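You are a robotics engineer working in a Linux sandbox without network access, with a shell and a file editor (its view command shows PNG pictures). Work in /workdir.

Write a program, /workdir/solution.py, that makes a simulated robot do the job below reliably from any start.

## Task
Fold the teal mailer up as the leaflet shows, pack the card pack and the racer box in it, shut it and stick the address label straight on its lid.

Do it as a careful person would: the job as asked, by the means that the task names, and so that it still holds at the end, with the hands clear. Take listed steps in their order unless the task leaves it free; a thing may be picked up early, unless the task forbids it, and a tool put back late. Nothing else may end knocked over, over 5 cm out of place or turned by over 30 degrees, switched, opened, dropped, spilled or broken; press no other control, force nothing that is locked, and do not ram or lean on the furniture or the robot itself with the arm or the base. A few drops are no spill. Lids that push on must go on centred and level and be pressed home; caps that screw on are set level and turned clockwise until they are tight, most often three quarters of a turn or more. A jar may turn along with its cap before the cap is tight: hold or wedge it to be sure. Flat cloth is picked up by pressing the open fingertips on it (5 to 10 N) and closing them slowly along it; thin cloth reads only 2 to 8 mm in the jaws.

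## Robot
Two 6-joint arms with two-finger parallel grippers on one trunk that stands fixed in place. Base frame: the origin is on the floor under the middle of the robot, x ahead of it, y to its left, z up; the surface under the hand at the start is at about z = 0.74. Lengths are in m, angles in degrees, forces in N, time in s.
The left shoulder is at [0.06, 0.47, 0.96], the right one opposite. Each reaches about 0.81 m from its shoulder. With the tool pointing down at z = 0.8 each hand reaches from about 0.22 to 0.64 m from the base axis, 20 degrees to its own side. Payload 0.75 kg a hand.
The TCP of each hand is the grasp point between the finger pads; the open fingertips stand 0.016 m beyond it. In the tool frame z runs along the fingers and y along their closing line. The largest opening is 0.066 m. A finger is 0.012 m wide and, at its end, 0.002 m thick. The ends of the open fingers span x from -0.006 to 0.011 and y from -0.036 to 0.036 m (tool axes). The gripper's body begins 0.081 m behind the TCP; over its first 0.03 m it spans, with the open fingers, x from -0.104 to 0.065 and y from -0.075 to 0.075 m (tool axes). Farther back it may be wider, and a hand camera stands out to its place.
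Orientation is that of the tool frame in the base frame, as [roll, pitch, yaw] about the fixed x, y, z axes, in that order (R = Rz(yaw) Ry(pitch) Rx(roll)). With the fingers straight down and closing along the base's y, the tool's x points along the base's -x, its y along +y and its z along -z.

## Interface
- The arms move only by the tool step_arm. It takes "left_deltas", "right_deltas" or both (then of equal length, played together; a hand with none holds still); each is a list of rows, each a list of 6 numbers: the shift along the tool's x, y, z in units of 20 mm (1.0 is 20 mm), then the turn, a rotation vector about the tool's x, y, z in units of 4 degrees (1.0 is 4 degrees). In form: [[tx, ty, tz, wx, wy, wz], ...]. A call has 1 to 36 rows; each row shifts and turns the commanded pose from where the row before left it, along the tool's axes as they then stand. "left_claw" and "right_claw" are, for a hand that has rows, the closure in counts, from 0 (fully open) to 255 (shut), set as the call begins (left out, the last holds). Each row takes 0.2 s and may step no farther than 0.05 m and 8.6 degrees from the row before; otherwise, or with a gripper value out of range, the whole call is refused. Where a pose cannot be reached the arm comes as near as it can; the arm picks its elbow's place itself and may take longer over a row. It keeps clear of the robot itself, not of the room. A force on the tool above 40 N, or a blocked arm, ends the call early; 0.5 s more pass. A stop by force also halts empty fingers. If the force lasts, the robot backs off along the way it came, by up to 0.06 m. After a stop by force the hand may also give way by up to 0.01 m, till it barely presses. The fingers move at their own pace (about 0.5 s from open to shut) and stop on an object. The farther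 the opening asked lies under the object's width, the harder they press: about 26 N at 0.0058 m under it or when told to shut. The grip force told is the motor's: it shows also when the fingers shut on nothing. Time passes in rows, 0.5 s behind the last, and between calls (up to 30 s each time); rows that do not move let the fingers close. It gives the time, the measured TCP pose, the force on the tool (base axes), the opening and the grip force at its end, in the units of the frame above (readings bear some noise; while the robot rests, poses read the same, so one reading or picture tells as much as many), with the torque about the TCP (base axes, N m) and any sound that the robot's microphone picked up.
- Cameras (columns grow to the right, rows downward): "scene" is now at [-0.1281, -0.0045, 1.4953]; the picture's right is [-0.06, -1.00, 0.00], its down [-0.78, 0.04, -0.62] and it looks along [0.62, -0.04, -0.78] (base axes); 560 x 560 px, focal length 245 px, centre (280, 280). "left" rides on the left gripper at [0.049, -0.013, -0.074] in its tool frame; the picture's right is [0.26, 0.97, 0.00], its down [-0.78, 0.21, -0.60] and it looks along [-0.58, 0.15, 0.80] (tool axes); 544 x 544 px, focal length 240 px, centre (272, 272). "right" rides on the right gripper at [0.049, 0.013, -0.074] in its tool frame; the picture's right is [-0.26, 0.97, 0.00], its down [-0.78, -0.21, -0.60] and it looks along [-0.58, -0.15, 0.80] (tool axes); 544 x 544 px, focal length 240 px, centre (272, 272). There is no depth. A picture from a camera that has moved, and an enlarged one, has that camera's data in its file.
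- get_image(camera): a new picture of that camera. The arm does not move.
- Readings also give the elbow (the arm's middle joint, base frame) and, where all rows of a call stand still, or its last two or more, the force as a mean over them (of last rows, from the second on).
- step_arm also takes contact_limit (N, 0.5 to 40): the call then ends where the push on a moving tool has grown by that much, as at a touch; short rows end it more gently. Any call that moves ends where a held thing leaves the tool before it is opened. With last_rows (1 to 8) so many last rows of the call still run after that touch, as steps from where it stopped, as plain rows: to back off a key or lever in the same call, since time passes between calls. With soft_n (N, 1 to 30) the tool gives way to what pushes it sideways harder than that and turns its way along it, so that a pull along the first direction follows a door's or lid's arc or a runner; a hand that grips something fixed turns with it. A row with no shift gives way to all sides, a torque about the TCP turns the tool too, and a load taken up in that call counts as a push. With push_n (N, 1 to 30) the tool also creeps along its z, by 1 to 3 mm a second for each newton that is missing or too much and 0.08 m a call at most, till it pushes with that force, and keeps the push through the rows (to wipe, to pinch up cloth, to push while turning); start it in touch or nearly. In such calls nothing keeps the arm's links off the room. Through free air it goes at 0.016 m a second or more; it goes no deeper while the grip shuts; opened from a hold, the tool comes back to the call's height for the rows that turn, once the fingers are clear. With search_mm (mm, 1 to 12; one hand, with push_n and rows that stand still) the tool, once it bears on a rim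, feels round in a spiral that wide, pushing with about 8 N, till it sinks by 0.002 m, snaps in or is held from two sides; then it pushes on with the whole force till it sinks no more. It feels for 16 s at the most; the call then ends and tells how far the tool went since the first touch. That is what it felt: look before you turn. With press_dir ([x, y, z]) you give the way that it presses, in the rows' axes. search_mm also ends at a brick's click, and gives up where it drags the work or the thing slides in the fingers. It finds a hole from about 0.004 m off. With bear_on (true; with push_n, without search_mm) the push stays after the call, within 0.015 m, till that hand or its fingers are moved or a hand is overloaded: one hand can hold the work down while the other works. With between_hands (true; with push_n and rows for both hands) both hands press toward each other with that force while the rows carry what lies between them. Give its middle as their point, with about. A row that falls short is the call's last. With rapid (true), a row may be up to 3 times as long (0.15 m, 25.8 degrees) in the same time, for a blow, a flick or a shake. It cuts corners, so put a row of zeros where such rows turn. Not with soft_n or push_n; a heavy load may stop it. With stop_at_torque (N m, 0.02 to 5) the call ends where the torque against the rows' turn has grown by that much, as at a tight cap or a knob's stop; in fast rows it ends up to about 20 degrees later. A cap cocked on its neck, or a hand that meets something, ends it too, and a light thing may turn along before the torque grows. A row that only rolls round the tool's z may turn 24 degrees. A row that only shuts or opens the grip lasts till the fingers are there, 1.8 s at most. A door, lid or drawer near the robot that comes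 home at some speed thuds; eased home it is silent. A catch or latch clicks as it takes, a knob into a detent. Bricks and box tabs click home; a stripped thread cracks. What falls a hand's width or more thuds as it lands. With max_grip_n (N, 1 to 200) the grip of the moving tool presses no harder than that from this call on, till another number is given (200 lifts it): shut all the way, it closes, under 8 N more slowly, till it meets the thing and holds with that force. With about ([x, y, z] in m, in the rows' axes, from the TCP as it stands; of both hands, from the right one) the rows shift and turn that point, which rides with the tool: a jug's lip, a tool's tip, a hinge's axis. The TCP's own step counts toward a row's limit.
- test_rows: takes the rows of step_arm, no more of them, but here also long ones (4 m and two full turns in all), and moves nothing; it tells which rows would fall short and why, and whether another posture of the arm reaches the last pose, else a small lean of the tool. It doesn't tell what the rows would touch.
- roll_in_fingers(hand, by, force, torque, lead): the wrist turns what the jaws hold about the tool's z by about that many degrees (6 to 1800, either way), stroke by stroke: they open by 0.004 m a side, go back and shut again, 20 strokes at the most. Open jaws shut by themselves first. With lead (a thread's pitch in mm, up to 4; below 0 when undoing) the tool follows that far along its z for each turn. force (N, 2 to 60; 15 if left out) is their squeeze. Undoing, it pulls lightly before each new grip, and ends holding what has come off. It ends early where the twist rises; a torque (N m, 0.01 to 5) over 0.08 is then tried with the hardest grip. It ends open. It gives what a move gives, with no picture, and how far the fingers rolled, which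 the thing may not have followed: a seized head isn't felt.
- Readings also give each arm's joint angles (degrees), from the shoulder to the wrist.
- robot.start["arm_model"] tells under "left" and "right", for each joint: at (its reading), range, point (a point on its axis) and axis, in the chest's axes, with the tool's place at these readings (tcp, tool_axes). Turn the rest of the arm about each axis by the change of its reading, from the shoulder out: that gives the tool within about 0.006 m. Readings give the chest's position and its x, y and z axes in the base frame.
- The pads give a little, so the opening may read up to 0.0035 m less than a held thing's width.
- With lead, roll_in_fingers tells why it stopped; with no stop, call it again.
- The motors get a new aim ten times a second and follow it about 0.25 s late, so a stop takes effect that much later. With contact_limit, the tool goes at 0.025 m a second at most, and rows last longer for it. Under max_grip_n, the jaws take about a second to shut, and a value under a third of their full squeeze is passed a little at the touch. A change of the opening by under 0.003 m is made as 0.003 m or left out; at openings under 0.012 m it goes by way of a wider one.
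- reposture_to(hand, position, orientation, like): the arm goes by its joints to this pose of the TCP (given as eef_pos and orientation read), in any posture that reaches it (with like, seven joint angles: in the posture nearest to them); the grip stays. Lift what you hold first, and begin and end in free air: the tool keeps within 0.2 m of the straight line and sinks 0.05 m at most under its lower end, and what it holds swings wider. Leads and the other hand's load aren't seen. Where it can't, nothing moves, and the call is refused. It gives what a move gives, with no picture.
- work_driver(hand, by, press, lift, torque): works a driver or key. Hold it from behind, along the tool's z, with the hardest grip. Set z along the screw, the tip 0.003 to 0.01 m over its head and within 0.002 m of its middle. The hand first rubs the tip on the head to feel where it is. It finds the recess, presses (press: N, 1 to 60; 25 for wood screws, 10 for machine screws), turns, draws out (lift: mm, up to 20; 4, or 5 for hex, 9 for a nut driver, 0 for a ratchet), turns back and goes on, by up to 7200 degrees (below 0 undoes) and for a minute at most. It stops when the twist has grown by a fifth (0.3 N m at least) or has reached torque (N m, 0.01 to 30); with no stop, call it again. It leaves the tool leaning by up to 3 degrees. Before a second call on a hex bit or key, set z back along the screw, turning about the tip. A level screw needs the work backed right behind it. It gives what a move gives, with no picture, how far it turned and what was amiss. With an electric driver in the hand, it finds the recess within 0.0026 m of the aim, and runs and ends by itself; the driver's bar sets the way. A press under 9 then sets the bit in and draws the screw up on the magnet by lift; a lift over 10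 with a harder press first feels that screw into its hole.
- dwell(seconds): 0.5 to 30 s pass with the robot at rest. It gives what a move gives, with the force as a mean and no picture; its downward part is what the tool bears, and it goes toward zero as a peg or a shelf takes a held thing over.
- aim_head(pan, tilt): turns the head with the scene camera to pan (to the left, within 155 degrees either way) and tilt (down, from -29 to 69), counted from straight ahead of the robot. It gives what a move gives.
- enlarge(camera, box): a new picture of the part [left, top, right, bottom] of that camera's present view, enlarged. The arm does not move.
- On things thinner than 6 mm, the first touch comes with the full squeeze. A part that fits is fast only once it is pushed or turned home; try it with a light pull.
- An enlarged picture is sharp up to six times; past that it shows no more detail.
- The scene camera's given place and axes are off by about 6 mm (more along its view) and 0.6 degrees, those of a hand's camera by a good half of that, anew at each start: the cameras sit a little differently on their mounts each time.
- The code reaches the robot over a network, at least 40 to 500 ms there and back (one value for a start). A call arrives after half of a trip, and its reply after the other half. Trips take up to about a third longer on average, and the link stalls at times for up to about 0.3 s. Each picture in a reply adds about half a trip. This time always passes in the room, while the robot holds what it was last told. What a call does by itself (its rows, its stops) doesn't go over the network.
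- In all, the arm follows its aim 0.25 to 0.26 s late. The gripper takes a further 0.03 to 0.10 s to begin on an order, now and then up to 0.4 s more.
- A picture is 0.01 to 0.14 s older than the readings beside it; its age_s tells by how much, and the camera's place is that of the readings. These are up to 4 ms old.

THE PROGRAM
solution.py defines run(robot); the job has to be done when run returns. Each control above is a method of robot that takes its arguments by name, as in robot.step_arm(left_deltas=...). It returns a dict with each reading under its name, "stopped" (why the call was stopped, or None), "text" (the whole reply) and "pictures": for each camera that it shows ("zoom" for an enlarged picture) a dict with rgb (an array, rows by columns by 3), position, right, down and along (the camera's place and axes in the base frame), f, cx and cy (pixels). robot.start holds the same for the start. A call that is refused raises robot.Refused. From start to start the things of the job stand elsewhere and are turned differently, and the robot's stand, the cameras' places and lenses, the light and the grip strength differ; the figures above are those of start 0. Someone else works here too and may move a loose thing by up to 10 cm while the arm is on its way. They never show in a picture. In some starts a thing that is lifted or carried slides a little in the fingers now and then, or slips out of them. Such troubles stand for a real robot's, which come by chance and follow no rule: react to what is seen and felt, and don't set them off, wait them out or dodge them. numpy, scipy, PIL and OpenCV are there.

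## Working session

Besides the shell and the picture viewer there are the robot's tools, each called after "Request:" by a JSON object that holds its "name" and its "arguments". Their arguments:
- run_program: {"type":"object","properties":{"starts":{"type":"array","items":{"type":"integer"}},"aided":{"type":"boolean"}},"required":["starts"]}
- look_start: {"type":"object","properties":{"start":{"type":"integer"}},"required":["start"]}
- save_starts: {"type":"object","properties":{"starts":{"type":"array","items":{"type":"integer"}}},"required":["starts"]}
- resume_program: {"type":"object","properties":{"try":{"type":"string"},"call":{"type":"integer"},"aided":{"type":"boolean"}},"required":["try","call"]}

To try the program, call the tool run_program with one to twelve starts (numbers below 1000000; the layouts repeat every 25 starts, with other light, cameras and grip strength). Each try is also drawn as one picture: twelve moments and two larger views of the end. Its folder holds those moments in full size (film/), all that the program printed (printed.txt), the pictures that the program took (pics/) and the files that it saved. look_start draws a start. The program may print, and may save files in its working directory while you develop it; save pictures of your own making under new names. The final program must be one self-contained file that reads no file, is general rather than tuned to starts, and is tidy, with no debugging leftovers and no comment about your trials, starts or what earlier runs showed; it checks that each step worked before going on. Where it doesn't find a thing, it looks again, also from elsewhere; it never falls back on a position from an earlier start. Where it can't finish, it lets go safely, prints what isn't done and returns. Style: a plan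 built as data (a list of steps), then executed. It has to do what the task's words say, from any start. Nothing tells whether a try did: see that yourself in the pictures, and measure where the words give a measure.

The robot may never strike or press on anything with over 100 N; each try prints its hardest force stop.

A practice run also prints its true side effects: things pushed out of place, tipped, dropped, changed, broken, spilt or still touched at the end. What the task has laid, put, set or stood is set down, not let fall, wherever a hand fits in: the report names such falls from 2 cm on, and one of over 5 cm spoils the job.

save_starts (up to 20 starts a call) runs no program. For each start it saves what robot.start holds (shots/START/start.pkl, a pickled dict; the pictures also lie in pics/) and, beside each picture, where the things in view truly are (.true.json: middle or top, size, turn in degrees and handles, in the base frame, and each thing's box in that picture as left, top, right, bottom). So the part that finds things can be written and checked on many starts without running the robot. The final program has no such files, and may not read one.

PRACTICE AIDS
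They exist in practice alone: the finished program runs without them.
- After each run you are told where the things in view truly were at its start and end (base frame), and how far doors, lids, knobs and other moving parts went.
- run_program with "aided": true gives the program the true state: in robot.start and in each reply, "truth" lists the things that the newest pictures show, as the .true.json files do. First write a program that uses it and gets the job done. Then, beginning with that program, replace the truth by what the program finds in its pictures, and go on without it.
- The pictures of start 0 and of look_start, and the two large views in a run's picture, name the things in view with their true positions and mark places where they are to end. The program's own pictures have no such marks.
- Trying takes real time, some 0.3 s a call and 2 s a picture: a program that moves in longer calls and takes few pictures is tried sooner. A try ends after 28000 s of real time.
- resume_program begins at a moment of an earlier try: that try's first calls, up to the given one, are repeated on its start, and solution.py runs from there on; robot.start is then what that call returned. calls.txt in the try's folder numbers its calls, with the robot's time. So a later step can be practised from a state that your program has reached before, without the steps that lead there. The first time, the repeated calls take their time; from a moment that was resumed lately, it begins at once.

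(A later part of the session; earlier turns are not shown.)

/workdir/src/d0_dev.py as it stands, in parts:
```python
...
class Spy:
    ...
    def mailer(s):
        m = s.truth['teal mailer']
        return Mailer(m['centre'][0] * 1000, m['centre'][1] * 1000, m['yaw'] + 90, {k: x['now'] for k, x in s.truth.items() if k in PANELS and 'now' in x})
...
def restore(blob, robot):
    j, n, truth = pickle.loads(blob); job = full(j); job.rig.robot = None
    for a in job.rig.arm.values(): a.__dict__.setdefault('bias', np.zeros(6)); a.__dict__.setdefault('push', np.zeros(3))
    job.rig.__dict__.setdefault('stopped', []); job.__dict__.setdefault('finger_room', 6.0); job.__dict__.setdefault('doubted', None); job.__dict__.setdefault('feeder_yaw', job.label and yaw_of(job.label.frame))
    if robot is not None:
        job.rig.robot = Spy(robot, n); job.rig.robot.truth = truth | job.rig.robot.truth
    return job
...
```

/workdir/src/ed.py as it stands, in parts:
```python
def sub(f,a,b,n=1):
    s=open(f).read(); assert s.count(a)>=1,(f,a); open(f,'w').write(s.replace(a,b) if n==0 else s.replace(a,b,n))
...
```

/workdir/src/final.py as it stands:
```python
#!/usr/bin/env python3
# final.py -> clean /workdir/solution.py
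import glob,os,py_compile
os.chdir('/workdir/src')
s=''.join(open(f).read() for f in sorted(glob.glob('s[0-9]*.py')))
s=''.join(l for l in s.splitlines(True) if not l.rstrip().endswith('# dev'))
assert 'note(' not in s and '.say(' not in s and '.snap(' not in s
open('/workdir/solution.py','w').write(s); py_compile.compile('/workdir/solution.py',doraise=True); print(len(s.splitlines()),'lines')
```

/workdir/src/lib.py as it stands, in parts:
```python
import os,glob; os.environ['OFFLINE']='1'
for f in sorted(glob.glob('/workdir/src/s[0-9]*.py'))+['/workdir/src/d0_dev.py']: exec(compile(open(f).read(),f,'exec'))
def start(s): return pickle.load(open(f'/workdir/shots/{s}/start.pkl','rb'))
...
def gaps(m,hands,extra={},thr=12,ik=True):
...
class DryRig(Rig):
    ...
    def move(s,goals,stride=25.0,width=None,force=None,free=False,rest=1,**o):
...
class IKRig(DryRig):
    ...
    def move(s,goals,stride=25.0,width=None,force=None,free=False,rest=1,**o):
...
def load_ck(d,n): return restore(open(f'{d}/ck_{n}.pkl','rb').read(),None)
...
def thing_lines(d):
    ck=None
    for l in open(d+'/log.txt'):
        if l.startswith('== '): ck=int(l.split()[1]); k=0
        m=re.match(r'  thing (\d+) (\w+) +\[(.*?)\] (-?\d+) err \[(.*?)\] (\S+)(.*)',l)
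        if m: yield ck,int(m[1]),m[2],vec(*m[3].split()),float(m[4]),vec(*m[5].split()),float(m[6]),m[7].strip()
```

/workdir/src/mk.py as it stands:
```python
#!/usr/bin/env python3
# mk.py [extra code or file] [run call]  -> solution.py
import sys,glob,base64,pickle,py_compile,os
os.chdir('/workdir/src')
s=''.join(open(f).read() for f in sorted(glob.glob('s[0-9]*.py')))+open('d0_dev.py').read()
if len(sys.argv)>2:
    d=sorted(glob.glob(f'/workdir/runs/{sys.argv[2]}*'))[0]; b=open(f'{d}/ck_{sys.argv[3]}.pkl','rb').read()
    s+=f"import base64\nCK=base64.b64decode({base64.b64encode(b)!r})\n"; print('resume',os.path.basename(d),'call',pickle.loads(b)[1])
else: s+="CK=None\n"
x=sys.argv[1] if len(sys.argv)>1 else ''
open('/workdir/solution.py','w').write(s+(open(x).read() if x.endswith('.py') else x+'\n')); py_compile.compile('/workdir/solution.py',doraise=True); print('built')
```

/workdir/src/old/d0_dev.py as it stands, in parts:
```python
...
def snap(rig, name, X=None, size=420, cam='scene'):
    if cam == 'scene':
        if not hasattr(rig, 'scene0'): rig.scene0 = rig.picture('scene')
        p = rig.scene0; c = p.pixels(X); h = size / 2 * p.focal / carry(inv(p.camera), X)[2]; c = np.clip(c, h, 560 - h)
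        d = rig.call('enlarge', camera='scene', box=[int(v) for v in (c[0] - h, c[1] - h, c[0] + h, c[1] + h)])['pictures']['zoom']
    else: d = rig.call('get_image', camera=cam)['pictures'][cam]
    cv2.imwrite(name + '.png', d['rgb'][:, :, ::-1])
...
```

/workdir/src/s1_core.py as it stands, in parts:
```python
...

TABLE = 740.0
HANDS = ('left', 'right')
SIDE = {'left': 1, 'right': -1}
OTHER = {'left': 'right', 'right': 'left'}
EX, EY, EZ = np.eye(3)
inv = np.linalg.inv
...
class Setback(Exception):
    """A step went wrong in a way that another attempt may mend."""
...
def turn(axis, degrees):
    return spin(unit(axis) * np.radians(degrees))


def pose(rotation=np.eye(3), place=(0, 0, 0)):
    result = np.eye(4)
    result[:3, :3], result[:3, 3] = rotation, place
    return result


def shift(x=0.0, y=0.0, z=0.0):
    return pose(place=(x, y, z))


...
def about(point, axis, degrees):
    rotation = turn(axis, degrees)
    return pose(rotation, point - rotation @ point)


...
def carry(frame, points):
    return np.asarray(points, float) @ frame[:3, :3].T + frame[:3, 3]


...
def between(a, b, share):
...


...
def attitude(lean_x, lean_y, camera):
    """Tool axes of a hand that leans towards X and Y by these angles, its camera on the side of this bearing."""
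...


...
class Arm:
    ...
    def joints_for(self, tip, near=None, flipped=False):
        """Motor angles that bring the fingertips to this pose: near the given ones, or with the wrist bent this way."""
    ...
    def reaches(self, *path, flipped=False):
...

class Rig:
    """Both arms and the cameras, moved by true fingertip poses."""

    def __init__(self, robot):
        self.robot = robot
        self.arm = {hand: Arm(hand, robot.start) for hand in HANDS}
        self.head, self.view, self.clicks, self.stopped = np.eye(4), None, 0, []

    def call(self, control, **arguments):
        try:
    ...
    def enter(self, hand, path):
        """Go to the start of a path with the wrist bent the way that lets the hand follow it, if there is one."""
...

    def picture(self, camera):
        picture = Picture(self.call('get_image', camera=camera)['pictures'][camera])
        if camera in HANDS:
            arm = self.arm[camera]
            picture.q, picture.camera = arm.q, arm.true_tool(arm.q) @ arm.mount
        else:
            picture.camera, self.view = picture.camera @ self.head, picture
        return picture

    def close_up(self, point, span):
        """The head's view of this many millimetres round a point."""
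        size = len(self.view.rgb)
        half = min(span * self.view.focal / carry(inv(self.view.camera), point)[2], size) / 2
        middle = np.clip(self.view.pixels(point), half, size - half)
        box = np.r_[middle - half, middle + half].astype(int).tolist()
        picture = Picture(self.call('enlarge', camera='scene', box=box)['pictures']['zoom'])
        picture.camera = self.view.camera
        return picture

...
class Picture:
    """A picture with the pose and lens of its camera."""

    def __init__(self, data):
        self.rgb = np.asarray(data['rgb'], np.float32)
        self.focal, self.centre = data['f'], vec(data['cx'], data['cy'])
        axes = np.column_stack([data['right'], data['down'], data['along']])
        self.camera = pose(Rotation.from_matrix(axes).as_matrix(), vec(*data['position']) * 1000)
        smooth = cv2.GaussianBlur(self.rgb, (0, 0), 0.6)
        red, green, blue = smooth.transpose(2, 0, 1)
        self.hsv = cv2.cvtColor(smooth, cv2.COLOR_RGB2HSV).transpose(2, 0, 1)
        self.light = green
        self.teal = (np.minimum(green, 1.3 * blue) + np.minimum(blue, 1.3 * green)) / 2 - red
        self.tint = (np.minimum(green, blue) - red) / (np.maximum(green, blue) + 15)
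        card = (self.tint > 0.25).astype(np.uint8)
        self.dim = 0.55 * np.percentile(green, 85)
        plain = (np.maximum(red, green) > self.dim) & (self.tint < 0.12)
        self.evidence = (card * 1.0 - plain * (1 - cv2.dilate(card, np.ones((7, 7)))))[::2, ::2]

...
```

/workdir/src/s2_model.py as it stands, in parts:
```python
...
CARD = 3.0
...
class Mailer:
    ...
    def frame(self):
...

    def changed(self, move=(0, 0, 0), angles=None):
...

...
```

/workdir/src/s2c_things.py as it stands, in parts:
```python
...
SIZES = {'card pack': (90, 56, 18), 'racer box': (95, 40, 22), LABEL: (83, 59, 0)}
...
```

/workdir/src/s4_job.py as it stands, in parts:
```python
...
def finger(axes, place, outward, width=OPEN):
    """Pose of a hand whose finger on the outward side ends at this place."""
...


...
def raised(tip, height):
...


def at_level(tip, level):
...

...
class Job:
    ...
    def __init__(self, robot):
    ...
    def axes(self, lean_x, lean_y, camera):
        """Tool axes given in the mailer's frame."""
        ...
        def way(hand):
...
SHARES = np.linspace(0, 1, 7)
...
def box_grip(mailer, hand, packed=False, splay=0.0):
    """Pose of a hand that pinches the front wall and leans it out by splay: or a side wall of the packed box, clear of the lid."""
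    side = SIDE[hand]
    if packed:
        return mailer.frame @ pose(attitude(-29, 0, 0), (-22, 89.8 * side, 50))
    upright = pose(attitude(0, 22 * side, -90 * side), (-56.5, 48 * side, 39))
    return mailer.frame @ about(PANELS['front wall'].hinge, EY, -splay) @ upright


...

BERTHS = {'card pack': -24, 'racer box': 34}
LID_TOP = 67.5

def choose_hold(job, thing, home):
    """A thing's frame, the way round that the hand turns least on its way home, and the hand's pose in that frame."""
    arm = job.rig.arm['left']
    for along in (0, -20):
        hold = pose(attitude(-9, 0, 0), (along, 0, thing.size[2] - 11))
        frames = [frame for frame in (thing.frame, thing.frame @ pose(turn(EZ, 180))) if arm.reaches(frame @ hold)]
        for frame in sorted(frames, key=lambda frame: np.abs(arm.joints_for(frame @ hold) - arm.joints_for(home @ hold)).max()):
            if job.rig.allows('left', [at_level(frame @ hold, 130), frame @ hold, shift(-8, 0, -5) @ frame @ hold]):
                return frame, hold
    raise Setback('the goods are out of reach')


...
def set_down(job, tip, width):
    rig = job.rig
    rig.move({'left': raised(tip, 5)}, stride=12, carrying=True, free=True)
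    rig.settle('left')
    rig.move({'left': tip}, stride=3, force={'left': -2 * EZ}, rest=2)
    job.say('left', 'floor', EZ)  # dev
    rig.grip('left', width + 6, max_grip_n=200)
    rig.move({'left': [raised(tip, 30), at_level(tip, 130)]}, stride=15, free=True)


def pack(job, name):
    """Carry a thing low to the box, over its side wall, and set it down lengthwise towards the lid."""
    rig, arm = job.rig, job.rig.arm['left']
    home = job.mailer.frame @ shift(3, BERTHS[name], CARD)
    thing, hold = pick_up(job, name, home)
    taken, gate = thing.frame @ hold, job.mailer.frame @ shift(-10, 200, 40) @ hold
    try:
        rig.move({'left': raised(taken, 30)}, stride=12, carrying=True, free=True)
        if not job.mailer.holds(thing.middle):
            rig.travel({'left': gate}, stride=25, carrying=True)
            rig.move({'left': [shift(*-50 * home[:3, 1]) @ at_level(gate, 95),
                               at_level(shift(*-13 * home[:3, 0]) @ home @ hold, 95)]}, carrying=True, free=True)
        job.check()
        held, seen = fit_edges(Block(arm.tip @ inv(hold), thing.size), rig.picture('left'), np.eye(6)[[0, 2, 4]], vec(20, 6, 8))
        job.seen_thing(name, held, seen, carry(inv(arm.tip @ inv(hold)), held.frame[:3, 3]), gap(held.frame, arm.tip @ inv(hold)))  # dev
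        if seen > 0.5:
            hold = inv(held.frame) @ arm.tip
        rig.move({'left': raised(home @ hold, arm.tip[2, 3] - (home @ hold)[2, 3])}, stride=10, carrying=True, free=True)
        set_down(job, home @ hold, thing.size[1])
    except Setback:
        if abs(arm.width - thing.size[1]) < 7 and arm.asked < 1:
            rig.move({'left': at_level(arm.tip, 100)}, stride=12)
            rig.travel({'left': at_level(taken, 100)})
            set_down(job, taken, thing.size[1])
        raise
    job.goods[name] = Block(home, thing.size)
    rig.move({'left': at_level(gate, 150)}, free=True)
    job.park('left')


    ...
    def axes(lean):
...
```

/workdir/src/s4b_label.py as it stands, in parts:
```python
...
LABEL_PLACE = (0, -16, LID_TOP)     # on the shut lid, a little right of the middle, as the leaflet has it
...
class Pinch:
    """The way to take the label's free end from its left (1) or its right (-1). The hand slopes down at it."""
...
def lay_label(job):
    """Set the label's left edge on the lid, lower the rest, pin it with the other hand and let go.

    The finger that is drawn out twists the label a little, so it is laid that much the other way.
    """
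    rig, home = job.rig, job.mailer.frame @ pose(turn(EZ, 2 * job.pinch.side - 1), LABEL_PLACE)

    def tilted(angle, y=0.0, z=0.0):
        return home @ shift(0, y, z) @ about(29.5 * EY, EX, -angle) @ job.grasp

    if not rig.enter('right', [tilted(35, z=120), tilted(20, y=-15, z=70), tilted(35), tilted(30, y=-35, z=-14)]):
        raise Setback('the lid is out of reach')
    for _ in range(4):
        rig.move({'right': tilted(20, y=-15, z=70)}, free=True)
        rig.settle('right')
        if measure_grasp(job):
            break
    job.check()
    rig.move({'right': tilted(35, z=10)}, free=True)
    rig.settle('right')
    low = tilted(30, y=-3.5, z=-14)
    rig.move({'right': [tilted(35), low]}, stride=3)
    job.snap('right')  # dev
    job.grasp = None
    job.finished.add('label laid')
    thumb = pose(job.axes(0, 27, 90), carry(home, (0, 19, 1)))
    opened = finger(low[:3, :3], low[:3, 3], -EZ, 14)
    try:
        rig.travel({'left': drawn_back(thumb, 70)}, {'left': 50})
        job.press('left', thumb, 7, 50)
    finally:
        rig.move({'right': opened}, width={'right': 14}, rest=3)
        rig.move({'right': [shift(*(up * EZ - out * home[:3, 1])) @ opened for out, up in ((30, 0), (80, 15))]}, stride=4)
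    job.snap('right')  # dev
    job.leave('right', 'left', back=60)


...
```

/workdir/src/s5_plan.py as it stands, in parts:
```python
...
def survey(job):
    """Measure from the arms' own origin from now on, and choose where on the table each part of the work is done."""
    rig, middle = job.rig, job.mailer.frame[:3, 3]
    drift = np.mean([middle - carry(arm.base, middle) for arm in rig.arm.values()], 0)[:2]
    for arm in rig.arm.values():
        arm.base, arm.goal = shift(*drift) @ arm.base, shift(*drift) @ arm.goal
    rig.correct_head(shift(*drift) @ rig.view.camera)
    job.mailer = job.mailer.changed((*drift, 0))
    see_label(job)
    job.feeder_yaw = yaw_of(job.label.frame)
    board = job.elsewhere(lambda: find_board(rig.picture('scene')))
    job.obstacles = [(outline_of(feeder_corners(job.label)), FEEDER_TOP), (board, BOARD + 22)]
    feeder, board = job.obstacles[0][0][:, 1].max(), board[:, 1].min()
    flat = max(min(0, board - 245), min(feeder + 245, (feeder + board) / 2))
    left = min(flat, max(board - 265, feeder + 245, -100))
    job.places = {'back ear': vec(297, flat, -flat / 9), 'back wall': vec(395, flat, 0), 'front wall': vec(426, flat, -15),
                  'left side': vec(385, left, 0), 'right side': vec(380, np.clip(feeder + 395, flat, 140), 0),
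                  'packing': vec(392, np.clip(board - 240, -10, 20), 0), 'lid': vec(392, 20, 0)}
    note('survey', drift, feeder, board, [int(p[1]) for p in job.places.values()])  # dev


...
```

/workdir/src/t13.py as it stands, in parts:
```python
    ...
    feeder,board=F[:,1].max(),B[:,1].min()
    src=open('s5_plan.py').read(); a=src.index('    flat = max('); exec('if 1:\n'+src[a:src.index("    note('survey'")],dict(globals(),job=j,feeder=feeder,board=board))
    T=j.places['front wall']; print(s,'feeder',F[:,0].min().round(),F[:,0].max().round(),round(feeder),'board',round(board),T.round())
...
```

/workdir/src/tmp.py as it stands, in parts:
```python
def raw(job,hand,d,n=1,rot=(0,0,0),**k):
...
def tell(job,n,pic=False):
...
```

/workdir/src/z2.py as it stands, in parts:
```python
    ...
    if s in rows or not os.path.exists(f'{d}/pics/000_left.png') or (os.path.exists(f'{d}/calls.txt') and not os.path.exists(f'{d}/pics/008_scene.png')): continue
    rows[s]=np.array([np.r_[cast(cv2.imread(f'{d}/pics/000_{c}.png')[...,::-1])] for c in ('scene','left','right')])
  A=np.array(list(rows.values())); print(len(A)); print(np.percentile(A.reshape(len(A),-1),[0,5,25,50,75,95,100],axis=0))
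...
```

```bash
cd /workdir/src; mkdir -p old/b && cp s[0-9]*.py d0_dev.py old/b/; cat > z4.py <<'E'
from ed import *
# white balance
sub('s1_core.py',"""        self.head, self.view, self.clicks, self.stopped = np.eye(4), None, 0, []
""","""        self.head, self.view, self.clicks, self.stopped = np.eye(4), None, 0, []
        self.gains = {camera: white_balance(robot.start['pictures'][camera]['rgb']) for camera in ('scene', *HANDS)}
""")
sub('s1_core.py',"Picture(self.call('get_image', camera=camera)['pictures'][camera])","Picture(self.call('get_image', camera=camera)['pictures'][camera], self.gains[camera])")
sub('s1_core.py',"Picture(self.call('enlarge', camera='scene', box=box)['pictures']['zoom'])","Picture(self.call('enlarge', camera='scene', box=box)['pictures']['zoom'], self.gains['scene'])")
sub('s1_core.py',"""    def __init__(self, data):
        self.rgb = np.asarray(data['rgb'], np.float32)
""","""    def __init__(self, data, gains=1.0):
        self.rgb = (np.asarray(data['rgb']) * gains).astype(np.float32)
""")
sub('s1_core.py',"""class Rig:
""",'''def white_balance(rgb):
    """Gains for red, green and blue that take a strong colour cast out of a camera's view of the grey table."""
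    pixels = cv2.resize(np.asarray(rgb, np.float32), (64, 64), interpolation=cv2.INTER_AREA).reshape(-1, 3) + 1
    casts, weakest = np.log(pixels / pixels[:, 1:2] / TABLE_GREY), pixels.min(1)
    grey = (weakest > 0.75 * np.percentile(weakest, 85)) & (pixels.max(1) < 245) & (np.abs(casts).max(1) < 0.45)
    cast = np.median(casts[grey], 0) if grey.any() else np.zeros(3)
    return np.exp(np.clip(cast, -0.04, 0.04) - cast)


class Rig:
''')
sub('s1_core.py',"""TABLE = 740.0
""","""TABLE = 740.0
TABLE_GREY = (1.0, 1.0, 0.945)
""")
sub('d0_dev.py',"job.rig.__dict__.setdefault('stopped', []);","job.rig.__dict__.setdefault('stopped', []); job.rig.__dict__.setdefault('gains', dict.fromkeys(('scene', *HANDS), 1.0));")
# packing within reach
sub('s4_job.py','''def choose_hold(job, thing, home):
    """A thing's frame, the way round that the hand turns least on its way home, and the hand's pose in that frame."""
    arm = job.rig.arm['left']
    for along in (0, -20):
        hold = pose(attitude(-9, 0, 0), (along, 0, thing.size[2] - 11))
        frames''','''def can_lower(arm, tip):
    """Whether the hand can go straight down to this pose from over the box's walls, with some reach to spare."""
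    return arm.reaches(shift(y=-3) @ tip, at_level(shift(y=-3) @ tip, 100))


def choose_hold(job, thing, home):
    """A thing's frame, the way round that the hand turns least on its way home, and the hand's pose in that frame."""
    arm = job.rig.arm['left']
    holds = [pose(attitude(-9, 0, 0), (along, 0, thing.size[2] - 11)) for along in (0, -20)]
    if not can_lower(arm, home @ holds[0]):
        job.places['packing'] = job.mailer.place * (1, 1, 0) + (0, 15, 0)
        raise Setback('the box stands too far to the right')
    for hold in holds:
        frames''')
sub('s4_job.py',"[raised(tip, 30), at_level(tip, 130)]","[raised(tip, 30), at_level(tip, 100)]")
sub('s4_job.py',"""        if seen > 0.5:
            hold = inv(held.frame) @ arm.tip
""","""        measured = inv(held.frame) @ arm.tip
        if seen > 0.5:
            hold = next((way for way in (measured, pose(hold[:3, :3], measured[:3, 3])) if can_lower(arm, home @ way)), hold)
""")
sub('s5_plan.py',"np.clip(board - 240, -10, 20)","np.clip(board - 240, -3, 20)")
E
PYTHONPATH=. python3 z4.py; cat ed.py; cat > z5.py <<'E'
from lib import *
for d in sorted(glob.glob('/workdir/runs/106_start*')):
    L=[l.split() for l in open(d+'/log.txt') if l.startswith('==')]
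    n=[int(l[1]) for l in L if 'pack the card' in ' '.join(l)]
    if not n: continue
    job=load_ck(d,n[0]); arm=job.rig.arm['left']; hold=pose(attitude(-9,0,0),(0,0,SIZES['card pack'][2]-11))
    lo=min(y for y in range(-40,30) if can_lower(arm,job.mailer.changed((0,y-job.mailer.place[1],0)).frame@shift(3,-24,CARD)@hold))
    print(d[-2:],job.mailer.place.round(),'least y',lo, [white_balance(cv2.imread(f'{d}/pics/000_{c}.png')[...,::-1]) for c in ('scene',*HANDS)])
print(white_balance(cv2.imread(f'/workdir/runs/106_start91/pics/000_right.png')[...,::-1]))
E
python3 z5.py
```

```text
def sub(f,a,b,n=1):
    s=open(f).read(); assert s.count(a)>=1,(f,a); open(f,'w').write(s.replace(a,b) if n==0 else s.replace(a,b,n))
def cut(f,a,b,new):
    s=open(f).read(); i=s.index(a); j=s.index(b,i) if b else len(s); open(f,'w').write(s[:i]+new+s[j:])
87 [393.  -9.   0.] least y -20 [array([1.  , 1.  , 0.94]), array([1.04, 1.  , 0.99]), array([1., 1., 1.])]
88 [392.  20.  -0.] least y -16 [array([1.05, 1.  , 0.94]), array([1., 1., 1.]), array([1., 1., 1.])]
89 [394. -10.  -1.] least y -17 [array([1., 1., 1.]), array([1., 1., 1.]), array([1., 1., 1.])]
90 [392. -11.   0.] least y -22 [array([0.99, 1.  , 1.01]), array([0.97, 1.  , 1.03]), array([1.  , 1.  , 1.01])]
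92 [393.  21.   0.] least y -19 [array([1.  , 1.  , 0.97]), array([1., 1., 1.]), array([1., 1., 1.])]
93 [393. -11.  -1.] least y -16 [array([1.02, 1.  , 1.  ]), array([1.03, 1.  , 1.  ]), array([1.04, 1.  , 1.  ])]
94 [393. -11.   0.] least y -17 [array([1.  , 1.  , 0.97]), array([1., 1., 1.]), array([1., 1., 1.])]
95 [394.  20.   0.] least y -22 [array([1.  , 1.  , 0.96]), array([1., 1., 1.]), array([1., 1., 1.])]
96 [394. -11.   0.] least y -12 [array([1., 1., 1.]), array([1.03, 1.  , 1.  ]), array([1.  , 1.  , 1.01])]
97 [394. -10.   0.] least y -23 [array([1., 1., 1.]), array([1., 1., 1.]), array([1., 1., 1.])]
98 [392.  20.  -0.] least y -18 [array([1., 1., 1.]), array([1.  , 1.  , 1.03]), array([1., 1., 1.])]
[0.81 1.   1.14]
```

```bash
cd /workdir/src; cp y4.py tmp.py; cat >> tmp.py <<'E'
def probe(job):
    a=job.rig.arm['right']; s=-np.sign(a.told[2,1])
    for i in range(2):
        raw(job,'right',(0,0,-2.5),3,(-10,0,0),about=[0.0037,0.007*s,0.016]); tell(job,f'rot{i}')
    for i in range(5):
        raw(job,'right',(0,-7,0),2); tell(job,i)
E
python3 mk.py tmp.py 106_start95 698
```

```text
resume 106_start95 call 698
built
```

Request:
{"name": "resume_program", "arguments": {"try": "106_start95", "call": 724, "aided": true}}

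```text
start 95: the program ran to its end; ended at 1388 s after 17 calls; force stops 0; side effects: order label is still touched; picture: runs/111_start95/film.png
truly, at the start (base frame, m): teal mailer middle [0.28, 0.095, 0.741], turned -105.0 degrees; card pack middle [0.282, 0.557, 0.758], turned -173.0 degrees; teal mailer inside top [0.284, 0.094, 0.743], turned -105.0 degrees; racer box middle [0.292, 0.427, 0.76], turned -180.0 degrees; address label middle [0.258, -0.311, 0.815], turned -124.0 degrees; teal mailer back wall middle [0.366, 0.071, 0.741], turned to -0.0 degrees (shut 90.0, open 0.0); teal mailer right outer wall middle [0.247, -0.027, 0.741], turned to -0.0 degrees (shut 90.0, open 0.0); teal mailer front wall middle [0.194, 0.118, 0.741], turned to 0.0 degrees (shut 90.0, open 0.0); teal mailer right back ear middle [0.334, -0.04, 0.741], turned to 0.0 degrees (shut 90.0, open 0.0); teal mailer right wall top middle [0.237, -0.061, 0.741], turned to 0.0 degrees (shut 90.0, open 0.0); teal mailer right front ear middle [0.165, 0.007, 0.741], turned to -0.0 degrees (shut 90.0, open 0.0); teal mailer right inner wall middle [0.228, -0.095, 0.741], turned to 0.0 degrees (shut 90.0, open 0.0); teal mailer left outer wall middle [0.313, 0.216, 0.741], turned to -0.0 degrees (shut 90.0, open 0.0); teal mailer lid middle [0.45, 0.048, 0.741], turned to -0.0 degrees (shut 90.0, open 0.0); teal mailer left back ear middle [0.395, 0.182, 0.741], turned to 0.0 degrees (shut 90.0, open 0.0); teal mailer right lid wing middle [0.422, -0.054, 0.741], turned to 0.0 degrees (shut 90.0, open 0.0)
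truly, at the end (base frame, m): address label middle [0.395, 0.001, 0.806], turned 88.0 degrees; teal mailer lid middle [0.391, 0.016, 0.804], turned to 91.5 degrees (shut 90.0, open 0.0); teal mailer right wall top middle [0.389, -0.074, 0.806], turned to 93.0 degrees (shut 90.0, open 0.0); teal mailer right lid wing middle [0.391, -0.066, 0.78], turned to 89.7 degrees (shut 90.0, open 0.0); teal mailer right inner wall middle [0.389, -0.071, 0.774], turned to 86.3 degrees (shut 90.0, open 0.0); teal mailer right outer wall middle [0.389, -0.078, 0.774], turned to 89.6 degrees (shut 90.0, open 0.0); teal mailer tuck flap middle [0.337, 0.017, 0.773], turned to 88.1 degrees (shut 90.0, open 0.0); teal mailer back wall middle [0.447, 0.015, 0.774], turned to 90.9 degrees (shut 90.0, open 0.0); teal mailer front wall middle [0.334, 0.017, 0.774], turned to 89.4 degrees (shut 90.0, open 0.0); teal mailer left wall top middle [0.393, 0.106, 0.807], turned to 82.0 degrees (shut 90.0, open 0.0); teal mailer left inner wall middle [0.393, 0.102, 0.775], turned to 97.3 degrees (shut 90.0, open 0.0); label feeder middle [0.292, -0.334, 0.777], turned -123.0 degrees; leaflet middle [0.749, 0.145, 0.873], turned -89.0 degrees
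truly, parts that move: teal mailer back wall turns from 90 (shut) to 0 (open) degrees: -0 at the start, -0 to 91 on the way, 90.9 at the end; teal mailer right outer wall turns from 90 (shut) to 0 (open) degrees: -0 at the start, -0 to 89.6 on the way, 89.6 at the end; teal mailer front wall turns from 90 (shut) to 0 (open) degrees: 0 at the start, 0 to 89.4 on the way, 89.4 at the end; teal mailer right back ear turns from 90 (shut) to 0 (open) degrees: 0 at the start, 0 to 0 on the way, 0 at the end; teal mailer right wall top turns from 90 (shut) to 0 (open) degrees: 0 at the start, 0 to 93 on the way, 93 at the end; teal mailer right front ear turns from 90 (shut) to 0 (open) degrees: -0 at the start, -0 to -0 on the way, -0 at the end; teal mailer right inner wall turns from 90 (shut) to 0 (open) degrees: 0 at the start, 0 to 86.3 on the way, 86.3 at the end; teal mailer left outer wall turns from 90 (shut) to 0 (open) degrees: -0 at the start, -0 to -0 on the way, -0 at the end
```

```bash
cd /workdir/src; cp old/final_a.py ../solution.py; cat $(ls -d ../runs/* | tail -1)/log.txt
```

```text
  699 start label [395.   2. 812.] 88.0 tip [425.7  -9.7 815.5] F [  5.   5. -10.] w 14.3 left [392.1  18.7 809.4]
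  703 rot0 label [395.   1. 813.] 88.0 tip [425.6  -8.7 814.4] F [ 1.  2. -7.] w 14.0 left [391.9  18.4 809.3]
  705 rot1 label [395.   1. 816.] 88.0 tip [429.7  -6.6 817.7] F [-1. -2. -4.] w 14.0 left [391.9  18.4 809.3]
  707 0 label [395.   1. 814.] 88.0 tip [429.9  -9.6 816.2] F [10.  9. -7.] w 14.0 left [391.9  18.4 809.3]
  709 1 label [395.   1. 811.] 88.0 tip [429.8 -17.5 816.1] F [11.  9. -6.] w 14.0 left [392.   18.4 809.3]
  711 2 label [395.   1. 808.] 88.0 tip [430.3 -25.1 816.7] F [11.  9. -6.] w 14.0 left [392.   18.4 809.3]
  713 3 label [395.   1. 806.] 88.0 tip [428.3 -32.4 816.5] F [11.  9. -6.] w 14.0 left [392.   18.4 809.3]
  715 4 label [395.   1. 806.] 88.0 tip [429.5 -39.7 815.5] F [11.  9. -6.] w 14.0 left [392.   18.4 809.3]
```

```bash
cd /workdir/src; cat > z6.py <<'E'
from ed import *
sub('s4b_label.py','''    The finger that is drawn out twists the label a little, so it is laid that much the other way.
''','''    The lower finger is tipped up to peel it off the glue. It twists the label a little as it is drawn out, so the
    label is laid that much the other way.
''')
sub('s4b_label.py',"[tilted(35, z=120), tilted(20, y=-15, z=70), tilted(35), tilted(30, y=-35, z=-14)]","[tilted(35, z=120), tilted(20, y=-15, z=70), low, peeled, *away]")
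sub('s4b_label.py',"""    if not rig.enter('right', [tilted(35, z=120)""","""    def release():
        low = tilted(30, y=-3.5, z=-14)
        opened = finger(low[:3, :3], low[:3, 3], -EZ, 14)
        peeled = raised(about(low[:3, 3], home[:3, 0], -22) @ opened, 1)
        return [low, opened, peeled, *(shift(*(up * EZ - out * home[:3, 1])) @ peeled for out, up in ((30, 0), (70, 15)))]

    if not rig.enter('right', [tilted(35, z=120)""")
sub('s4b_label.py',"low, peeled, *away]","*release()]")
sub('s4b_label.py',"""    low = tilted(30, y=-3.5, z=-14)
    rig.move({'right': [tilted(35), low]}""","""    low, opened, peeled, *away = release()
    rig.move({'right': [tilted(35), low]}""")
sub('s4b_label.py',"""    opened = finger(low[:3, :3], low[:3, 3], -EZ, 14)
    try:""","""    try:""")
sub('s4b_label.py',"""        rig.move({'right': [shift(*(up * EZ - out * home[:3, 1])) @ opened for out, up in ((30, 0), (80, 15))]}, stride=4)
""","""        rig.move({'right': [between(opened, peeled, share) for share in SHARES[1:]]})
        job.snap('right')  # dev
        rig.move({'right': away}, stride=4)
""")
E
PYTHONPATH=. python3 z6.py; sed -n '/^def lay_label/,/^def return_label/p' s4b_label.py; cat > z7.py <<'E'
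from lib import *
for d in sorted(glob.glob('/workdir/runs/106_start*')):
    L=[l.split() for l in open(d+'/log.txt') if l.startswith('==')]
    n=[int(l[1]) for l in L if 'lay the label' in ' '.join(l)]
    if not n: continue
    job=load_ck(d,n[0]); arm=job.rig.arm['right']
    for side in (-1,1):
        grasp=Pinch(job.label,side).grasp()
        home=job.mailer.frame @ pose(turn(EZ, 2*side-1), LABEL_PLACE)
        tilted=lambda angle,y=0.,z=0.: home @ shift(0, y, z) @ about(29.5 * EY, EX, -angle) @ grasp
        low = tilted(30, y=-3.5, z=-14); opened = finger(low[:3, :3], low[:3, 3], -EZ, 14)
        peeled = raised(about(low[:3, 3], home[:3, 0], -22) @ opened, 1)
        path=[tilted(35, z=120), tilted(20, y=-15, z=70),low, opened, peeled, *(shift(*(up * EZ - out * home[:3, 1])) @ peeled for out, up in ((30, 0), (70, 15)))]
        old=[tilted(35, z=120), tilted(20, y=-15, z=70), tilted(35), tilted(30, y=-35, z=-14)]
        thumb = pose(job.axes(0, 27, 90), carry(home, (0, 19, 1)))
        g={k:v for k,v in gaps(job.mailer,{'left':(thumb,50),'right':(peeled,14)},thr=25,ik=False).items() if k.startswith('l.') and '-r.' in k}
        fl=[f for f in (False,True) if arm.reaches(*path,flipped=f)]
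        qs=[];q=None
        for t in path: q=arm.joints_for(t,q,fl[0]); qs.append(np.degrees(q).round())
        print(d[-2:],side,'*' if side==job.pinch.side else ' ',fl,[f for f in (False,True) if arm.reaches(*old,flipped=f)],qs[3],qs[4],g)
E
python3 z7.py
```

```text
def lay_label(job):
    """Set the label's left edge on the lid, lower the rest, pin it with the other hand and let go.

    The lower finger is tipped up to peel it off the glue. It twists the label a little as it is drawn out, so the
    label is laid that much the other way.
    """
    rig, home = job.rig, job.mailer.frame @ pose(turn(EZ, 2 * job.pinch.side - 1), LABEL_PLACE)

    def tilted(angle, y=0.0, z=0.0):
        return home @ shift(0, y, z) @ about(29.5 * EY, EX, -angle) @ job.grasp

    def release():
        low = tilted(30, y=-3.5, z=-14)
        opened = finger(low[:3, :3], low[:3, 3], -EZ, 14)
        peeled = raised(about(low[:3, 3], home[:3, 0], -22) @ opened, 1)
        return [low, opened, peeled, *(shift(*(up * EZ - out * home[:3, 1])) @ peeled for out, up in ((30, 0), (70, 15)))]

    if not rig.enter('right', [tilted(35, z=120), tilted(20, y=-15, z=70), *release()]):
        raise Setback('the lid is out of reach')
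    for _ in range(4):
        rig.move({'right': tilted(20, y=-15, z=70)}, free=True)
        rig.settle('right')
        if measure_grasp(job):
            break
    job.check()
    rig.move({'right': tilted(35, z=10)}, free=True)
    rig.settle('right')
    low, opened, peeled, *away = release()
    rig.move({'right': [tilted(35), low]}, stride=3)
    job.snap('right')  # dev
    job.grasp = None
    job.finished.add('label laid')
    thumb = pose(job.axes(0, 27, 90), carry(home, (0, 19, 1)))
    try:
        rig.travel({'left': drawn_back(thumb, 70)}, {'left': 50})
        job.press('left', thumb, 7, 50)
    finally:
        rig.move({'right': opened}, width={'right': 14}, rest=3)
        rig.move({'right': [between(opened, peeled, share) for share in SHARES[1:]]})
        job.snap('right')  # dev
        rig.move({'right': away}, stride=4)
    job.snap('right')  # dev
    job.leave('right', 'left', back=60)


def return_label(job):
87 -1   [False] [False] [ 46.  34. 111. 125.  37. -61.] [51. 31. 99. 49. 22. 14.] {'l.f--r.f+': 13, 'l.d405-r.rail': 4}
87 1 * [False] [False] [ 35.  48.  82.  79.  56. -24.] [40. 46. 70. 44. 56. 12.] {'l.f+-r.f+': 14, 'l.d405-r.rail': 3}
88 -1 * [False] [False] [ 47.  34. 112. 125.  34. -64.] [ 52.  31. 101.  44.  19.  16.] {'l.f--r.f+': 13, 'l.d405-r.rail': 4}
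88 1   [False] [False] [ 35.  47.  84.  77.  53. -26.] [40. 46. 73. 41. 52. 12.] {'l.f+-r.f+': 14, 'l.d405-r.rail': 3}
89 -1 * [False] [False] [ 48.  34. 112. 124.  34. -63.] [ 53.  31. 101.  46.  19.  16.] {'l.f--r.f+': 13, 'l.d405-r.rail': 4}
89 1   [False] [False] [ 36.  47.  84.  77.  53. -25.] [41. 45. 73. 42. 53. 12.] {'l.f+-r.f+': 14, 'l.d405-r.rail': 3}
90 -1 * [False] [False] [ 47.  33. 114. 136.  34. -64.] [ 51.  29. 103.  54.  16.  18.] {'l.f--r.f+': 13, 'l.d405-r.rail': 4}
90 1   [False] [False] [ 34.  45.  88.  87.  51. -25.] [39. 43. 77. 50. 50. 14.] {'l.f+-r.f+': 14, 'l.d405-r.rail': 3}
92 -1 * [False] [False, True] [ 48.  34. 111. 130.  31. -66.] [52. 32. 99. 50. 16. 14.] {'l.f--r.f+': 13, 'l.d405-r.rail': 4}
92 1   [False] [False] [ 36.  47.  83.  82.  50. -28.] [41. 46. 71. 46. 50. 10.] {'l.f+-r.f+': 14, 'l.d405-r.rail': 3}
93 -1 * [False] [False] [ 48.  35. 110. 127.  35. -63.] [53. 32. 98. 42. 20. 22.] {'l.f--r.f+': 13, 'l.d405-r.rail': 4}
93 1   [False] [False] [ 36.  47.  83.  78.  54. -24.] [41. 46. 71. 42. 54. 15.] {'l.f+-r.f+': 14, 'l.d405-r.rail': 3}
94 -1 * [False] [False, True] [ 47.  33. 113. 130.  33. -67.] [ 52.  30. 102.  51.  17.  13.] {'l.f--r.f+': 13, 'l.d405-r.rail': 4}
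94 1   [False] [False] [ 35.  46.  86.  82.  52. -29.] [40. 44. 75. 46. 50.  9.] {'l.f+-r.f+': 14, 'l.d405-r.rail': 3}
95 -1   [False] [False] [ 46.  34. 112. 129.  35. -63.] [ 51.  31. 101.  50.  19.  16.] {'l.f--r.f+': 13, 'l.d405-r.rail': 4}
95 1 * [False] [False] [ 34.  46.  84.  81.  54. -25.] [39. 45. 73. 46. 53. 12.] {'l.f+-r.f+': 14, 'l.d405-r.rail': 3}
96 -1 * [False] [False] [ 48.  34. 111. 125.  32. -61.] [ 52.  32. 100.  42.  17.  21.] {'l.f--r.f+': 13, 'l.d405-r.rail': 4}
96 1   [False] [False] [ 36.  47.  84.  76.  51. -22.] [41. 46. 72. 40. 51. 16.] {'l.f+-r.f+': 14, 'l.d405-r.rail': 3}
97 -1 * [False] [False, True] [ 45.  34. 111. 127.  36. -63.] [ 50.  31. 100.  53.  21.  12.] {'l.f--r.f+': 13, 'l.d405-r.rail': 4}
97 1   [False] [False] [ 33.  47.  82.  82.  55. -26.] [38. 46. 71. 47. 55. 10.] {'l.f+-r.f+': 14, 'l.d405-r.rail': 3}
98 -1 * [False] [False, True] [ 47.  34. 112. 133.  33. -70.] [ 52.  31. 100.  47.  18.  16.] {'l.f--r.f+': 13, 'l.d405-r.rail': 4}
98 1   [False] [False] [ 35.  46.  85.  83.  52. -31.] [39. 45. 74. 46. 52.  8.] {'l.f+-r.f+': 14, 'l.d405-r.rail': 3}
```

```bash
cd /workdir/src; sed -i 's/home\[:3, 0\], -22) @ opened/home[:3, 0], -20) @ opened/; s/job.axes(0, 27, 90), carry(home/job.axes(0, 31, 90), carry(home/' s4b_label.py z7.py; python3 z7.py | head -4; python3 final.py; python3 lint.py; python3 mk.py
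```

```text
87 -1   [False] [False] [ 46.  34. 111. 125.  37. -61.] [ 50.  31. 101.  59.  21.   5.] {'l.f--r.f+': 15, 'l.d405-r.rail': 8}
87 1 * [False] [False] [ 35.  48.  82.  79.  56. -24.] [39. 46. 72. 47. 55.  9.] {'l.f+-r.f+': 16, 'l.d405-r.rail': 8}
88 -1 * [False] [False] [ 47.  34. 112. 125.  34. -64.] [ 52.  31. 102.  54.  18.   7.] {'l.f--r.f+': 15, 'l.d405-r.rail': 8}
88 1   [False] [False] [ 35.  47.  84.  77.  53. -26.] [40. 45. 74. 44. 52.  8.] {'l.f+-r.f+': 16, 'l.d405-r.rail': 8}
2306 lines
unused top: ['run']
unused methods: []
unused attrs: []
UNDEFINED y in top
UNDEFINED x in top
UNDEFINED hand in top
UNDEFINED panel in top
UNDEFINED out_x in top
UNDEFINED out_y in top
UNDEFINED xs in top
UNDEFINED ys in top
UNDEFINED z in top
job/rig attrs unknown: {'STIFFNESS', 'values', 'items'}
lines 2306 longest 131 over 130: 1
[]
built
```

```bash
cd /workdir/src; awk 'length>130 && !/# dev/ {print FILENAME": "$0}' s[0-9]*.py; python3 - <<'E'
from ed import *
sub('s4_job.py','"""Pose of a hand that pinches the front wall and leans it out by splay: or a side wall of the packed box, clear of the lid."""','"""Pose of a hand that pinches the front wall and leans it out by splay, or that pinches a side of the packed box."""')
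E
python3 mk.py
```

```text
s4_job.py:     """Pose of a hand that pinches the front wall and leans it out by splay: or a side wall of the packed box, clear of the lid."""
built
```

Request:
{"name": "run_program", "arguments": {"starts": [91,95,96,112,113,114,115,116,117,118,119,120], "aided": true}}

```text
start 91: the program ran to its end; ended at 1813 s after 990 calls; force stops 2, the hardest at 40 N; side effects: none; picture: runs/112_start91/film.png
truly, at the start (base frame, m): teal mailer middle [0.322, -0.116, 0.742], turned -136.0 degrees; card pack middle [0.28, 0.29, 0.758], turned -21.0 degrees; teal mailer inside top [0.325, -0.119, 0.743], turned -136.0 degrees; racer box middle [0.333, 0.409, 0.76], turned -28.0 degrees; address label middle [0.277, -0.432, 0.815], turned -63.0 degrees; teal mailer back wall middle [0.383, -0.181, 0.742], turned to -0.0 degrees (shut 90.0, open 0.0); teal mailer front wall middle [0.261, -0.052, 0.742], turned to -0.0 degrees (shut 90.0, open 0.0); teal mailer right outer wall middle [0.231, -0.203, 0.742], turned to -0.0 degrees (shut 90.0, open 0.0); teal mailer left front ear middle [0.345, 0.027, 0.742], turned to -0.0 degrees (shut 90.0, open 0.0); teal mailer right back ear middle [0.299, -0.259, 0.742], turned to -0.0 degrees (shut 90.0, open 0.0); teal mailer right front ear middle [0.178, -0.132, 0.742], turned to -0.0 degrees (shut 90.0, open 0.0); teal mailer right wall top middle [0.205, -0.228, 0.742], turned to 0.0 degrees (shut 90.0, open 0.0); teal mailer left outer wall middle [0.413, -0.029, 0.742], turned to -0.0 degrees (shut 90.0, open 0.0); teal mailer left back ear middle [0.466, -0.1, 0.742], turned to -0.0 degrees (shut 90.0, open 0.0); teal mailer lid middle [0.444, -0.244,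 0.742], turned to 0.0 degrees (shut 90.0, open 0.0); teal mailer right inner wall middle [0.179, -0.252, 0.742], turned to 0.0 degrees (shut 90.0, open 0.0)
truly, at the end (base frame, m): address label middle [0.386, -0.004, 0.806], turned -90.0 degrees; label feeder middle [0.314, -0.413, 0.777], turned -63.0 degrees; order board middle [0.308, 0.354, 0.744], turned -24.0 degrees; teal mailer left wall top middle [0.385, 0.104, 0.806], turned to 93.2 degrees (shut 90.0, open 0.0); teal mailer left outer wall middle [0.385, 0.107, 0.774], turned to 89.6 degrees (shut 90.0, open 0.0); teal mailer right wall top middle [0.383, -0.077, 0.806], turned to 90.5 degrees (shut 90.0, open 0.0); teal mailer left lid wing middle [0.386, 0.096, 0.78], turned to 89.2 degrees (shut 90.0, open 0.0); teal mailer left inner wall middle [0.385, 0.1, 0.774], turned to 86.2 degrees (shut 90.0, open 0.0); teal mailer right outer wall middle [0.383, -0.08, 0.774], turned to 89.6 degrees (shut 90.0, open 0.0); teal mailer right lid wing middle [0.384, -0.069, 0.78], turned to 89.1 degrees (shut 90.0, open 0.0); teal mailer right inner wall middle [0.383, -0.073, 0.774], turned to 88.9 degrees (shut 90.0, open 0.0); teal mailer lid middle [0.384, 0.014, 0.804], turned to 91.5 degrees (shut 90.0, open 0.0); teal mailer front wall middle [0.327, 0.014, 0.774], turned to 89.4 degrees (shut 90.0, open 0.0); teal mailer tuck flap middle [0.33, 0.014, 0.773], turned to 88.1 degrees (shut 90.0, open 0.0); teal mailer back wall middle [0.44, 0.013, 0.774], turned to 90.9 degrees (shut 90.0, open 0.0); yellow towel middle [0.604, 0.475, 0.763], its own corners [[0.506, 0.428, 0.743], [0.631, 0.457, 0.743], [0.674, 0.561, 0.743], [0.466, 0.485, 0.743]], 26% lying open
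truly, parts that move: teal mailer back wall turns from 90 (shut) to 0 (open) degrees: -0 at the start, -0 to 154.6 on the way, 90.9 at the end; teal mailer front wall turns from 90 (shut) to 0 (open) degrees: -0 at the start, -0.7 to 151.7 on the way, 89.4 at the end; teal mailer right outer wall turns from 90 (shut) to 0 (open) degrees: -0 at the start, -0 to 90.4 on the way, 89.6 at the end; teal mailer left front ear turns from 90 (shut) to 0 (open) degrees: -0 at the start, -42.3 to 148.1 on the way, 89.5 at the end; teal mailer right back ear turns from 90 (shut) to 0 (open) degrees: -0 at the start, -53.4 to 149.5 on the way, 89.6 at the end; teal mailer right front ear turns from 90 (shut) to 0 (open) degrees: -0 at the start, -41.6 to 152.6 on the way, 89.5 at the end; teal mailer right wall top turns from 90 (shut) to 0 (open) degrees: 0 at the start, -0.2 to 99.7 on the way, 90.5 at the end; teal mailer left outer wall turns from 90 (shut) to 0 (open) degrees: -0 at the start, -0 to 90.4 on the way, 89.6 at the end
roll the right side wall over the ears till its tabs click: a move was stopped: stopped in row 1 (right hand): the force on the tool passed its limit at 40 N (the readings are from after the stop); the commanded pose is now the measured one
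roll the right side wall over the ears till its tabs click: a move was stopped: stopped in row 2 (right hand): the force on the tool passed its limit at 40 N (the readings are from after the stop); the commanded pose is now the measured one

start 95: the program ran to its end; ended at 1481 s after 829 calls; force stops 0; side effects: none; picture: runs/112_start95/film.png
truly, at the start (base frame, m): teal mailer middle [0.28, 0.095, 0.741], turned -105.0 degrees; card pack middle [0.282, 0.557, 0.758], turned -173.0 degrees; teal mailer inside top [0.284, 0.094, 0.743], turned -105.0 degrees; racer box middle [0.292, 0.427, 0.76], turned -180.0 degrees; address label middle [0.258, -0.311, 0.815], turned -124.0 degrees; teal mailer back wall middle [0.366, 0.071, 0.741], turned to -0.0 degrees (shut 90.0, open 0.0); teal mailer right outer wall middle [0.247, -0.027, 0.741], turned to -0.0 degrees (shut 90.0, open 0.0); teal mailer front wall middle [0.194, 0.118, 0.741], turned to 0.0 degrees (shut 90.0, open 0.0); teal mailer right back ear middle [0.334, -0.04, 0.741], turned to 0.0 degrees (shut 90.0, open 0.0); teal mailer right wall top middle [0.237, -0.061, 0.741], turned to 0.0 degrees (shut 90.0, open 0.0); teal mailer right front ear middle [0.165, 0.007, 0.741], turned to -0.0 degrees (shut 90.0, open 0.0); teal mailer right inner wall middle [0.228, -0.095, 0.741], turned to 0.0 degrees (shut 90.0, open 0.0); teal mailer left outer wall middle [0.313, 0.216, 0.741], turned to -0.0 degrees (shut 90.0, open 0.0); teal mailer lid middle [0.45, 0.048, 0.741], turned to -0.0 degrees (shut 90.0, open 0.0); teal mailer left back ear middle [0.395, 0.182, 0.741], turned to 0.0 degrees (shut 90.0, open 0.0); teal mailer right lid wing middle [0.422, -0.054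, 0.741], turned to 0.0 degrees (shut 90.0, open 0.0)
truly, at the end (base frame, m): teal mailer middle [0.394, 0.016, 0.741], turned -90.0 degrees; address label middle [0.395, -0.002, 0.806], turned 90.0 degrees; label feeder middle [0.293, -0.334, 0.777], turned -124.0 degrees; teal mailer left wall top middle [0.393, 0.106, 0.807], turned to 84.6 degrees (shut 90.0, open 0.0); teal mailer left outer wall middle [0.393, 0.109, 0.774], turned to 89.6 degrees (shut 90.0, open 0.0); teal mailer left lid wing middle [0.395, 0.098, 0.78], turned to 89.1 degrees (shut 90.0, open 0.0); teal mailer left inner wall middle [0.393, 0.102, 0.775], turned to 94.7 degrees (shut 90.0, open 0.0); teal mailer right wall top middle [0.395, -0.075, 0.807], turned to 90.1 degrees (shut 90.0, open 0.0); teal mailer right outer wall middle [0.395, -0.078, 0.774], turned to 89.6 degrees (shut 90.0, open 0.0); teal mailer right lid wing middle [0.396, -0.067, 0.78], turned to 89.1 degrees (shut 90.0, open 0.0); teal mailer right inner wall middle [0.395, -0.071, 0.775], turned to 89.3 degrees (shut 90.0, open 0.0); order board middle [0.287, 0.487, 0.744], turned -176.0 degrees; teal mailer lid middle [0.395, 0.016, 0.804], turned to 91.5 degrees (shut 90.0, open 0.0); teal mailer front wall middle [0.337, 0.015, 0.774], turned to 89.4 degrees (shut 90.0, open 0.0); teal mailer tuck flap middle [0.34, 0.015, 0.773], turned to 88.1 degrees (shut 90.0, open 0.0); teal mailer back wall middle [0.45, 0.016, 0.774], turned to 90.9 degrees (shut 90.0, open 0.0)
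truly, parts that move: teal mailer back wall turns from 90 (shut) to 0 (open) degrees: -0 at the start, -0 to 152.2 on the way, 90.9 at the end; teal mailer right outer wall turns from 90 (shut) to 0 (open) degrees: -0 at the start, -0 to 90.4 on the way, 89.6 at the end; teal mailer front wall turns from 90 (shut) to 0 (open) degrees: 0 at the start, -0.2 to 151.3 on the way, 89.4 at the end; teal mailer right back ear turns from 90 (shut) to 0 (open) degrees: 0 at the start, -44.9 to 148.7 on the way, 89.5 at the end; teal mailer right wall top turns from 90 (shut) to 0 (open) degrees: 0 at the start, -0.1 to 99.6 on the way, 90.1 at the end; teal mailer right front ear turns from 90 (shut) to 0 (open) degrees: -0 at the start, -40 to 146.2 on the way, 89.5 at the end; teal mailer right inner wall turns from 90 (shut) to 0 (open) degrees: 0 at the start, 0 to 98.8 on the way, 89.3 at the end; teal mailer left outer wall turns from 90 (shut) to 0 (open) degrees: -0 at the start, -0 to 90.4 on the way, 89.6 at the end
pack the racer box: the racer box has been moved

start 96: the program ran to its end; ended at 1785 s after 868 calls; force stops 0; side effects: none; picture: runs/112_start96/film.png
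truly, at the start (base frame, m): teal mailer middle [0.283, -0.042, 0.741], turned -72.0 degrees; card pack middle [0.407, 0.3, 0.758], turned 107.0 degrees; teal mailer inside top [0.286, -0.041, 0.743], turned -72.0 degrees; racer box middle [0.281, 0.268, 0.76], turned 100.0 degrees; address label middle [0.36, -0.429, 0.815], turned -128.0 degrees; teal mailer left back ear middle [0.331, 0.094, 0.741], turned to 0.0 degrees (shut 90.0, open 0.0); teal mailer right inner wall middle [0.343, -0.23, 0.741], turned to 0.0 degrees (shut 90.0, open 0.0); teal mailer right wall top middle [0.332, -0.196, 0.741], turned to 0.0 degrees (shut 90.0, open 0.0); teal mailer right back ear middle [0.401, -0.125, 0.741], turned to 0.0 degrees (shut 90.0, open 0.0); teal mailer left lid wing middle [0.418, 0.113, 0.741], turned to 0.0 degrees (shut 90.0, open 0.0); teal mailer right outer wall middle [0.321, -0.162, 0.741], turned to -0.0 degrees (shut 90.0, open 0.0); teal mailer left wall top middle [0.233, 0.112, 0.741], turned to 0.0 degrees (shut 90.0, open 0.0); teal mailer left outer wall middle [0.244, 0.078, 0.741], turned to -0.0 degrees (shut 90.0, open 0.0); teal mailer left inner wall middle [0.222, 0.145, 0.741], turned to 0.0 degrees (shut 90.0, open 0.0); teal mailer right lid wing middle [0.483, -0.089, 0.741], turned to 0.0 degrees (shut 90.0, open 0.0); teal mailer back wall middle [0.367, -0.015, 0.741], turned to -0.0 degrees (shut 90.0, open 0.0)
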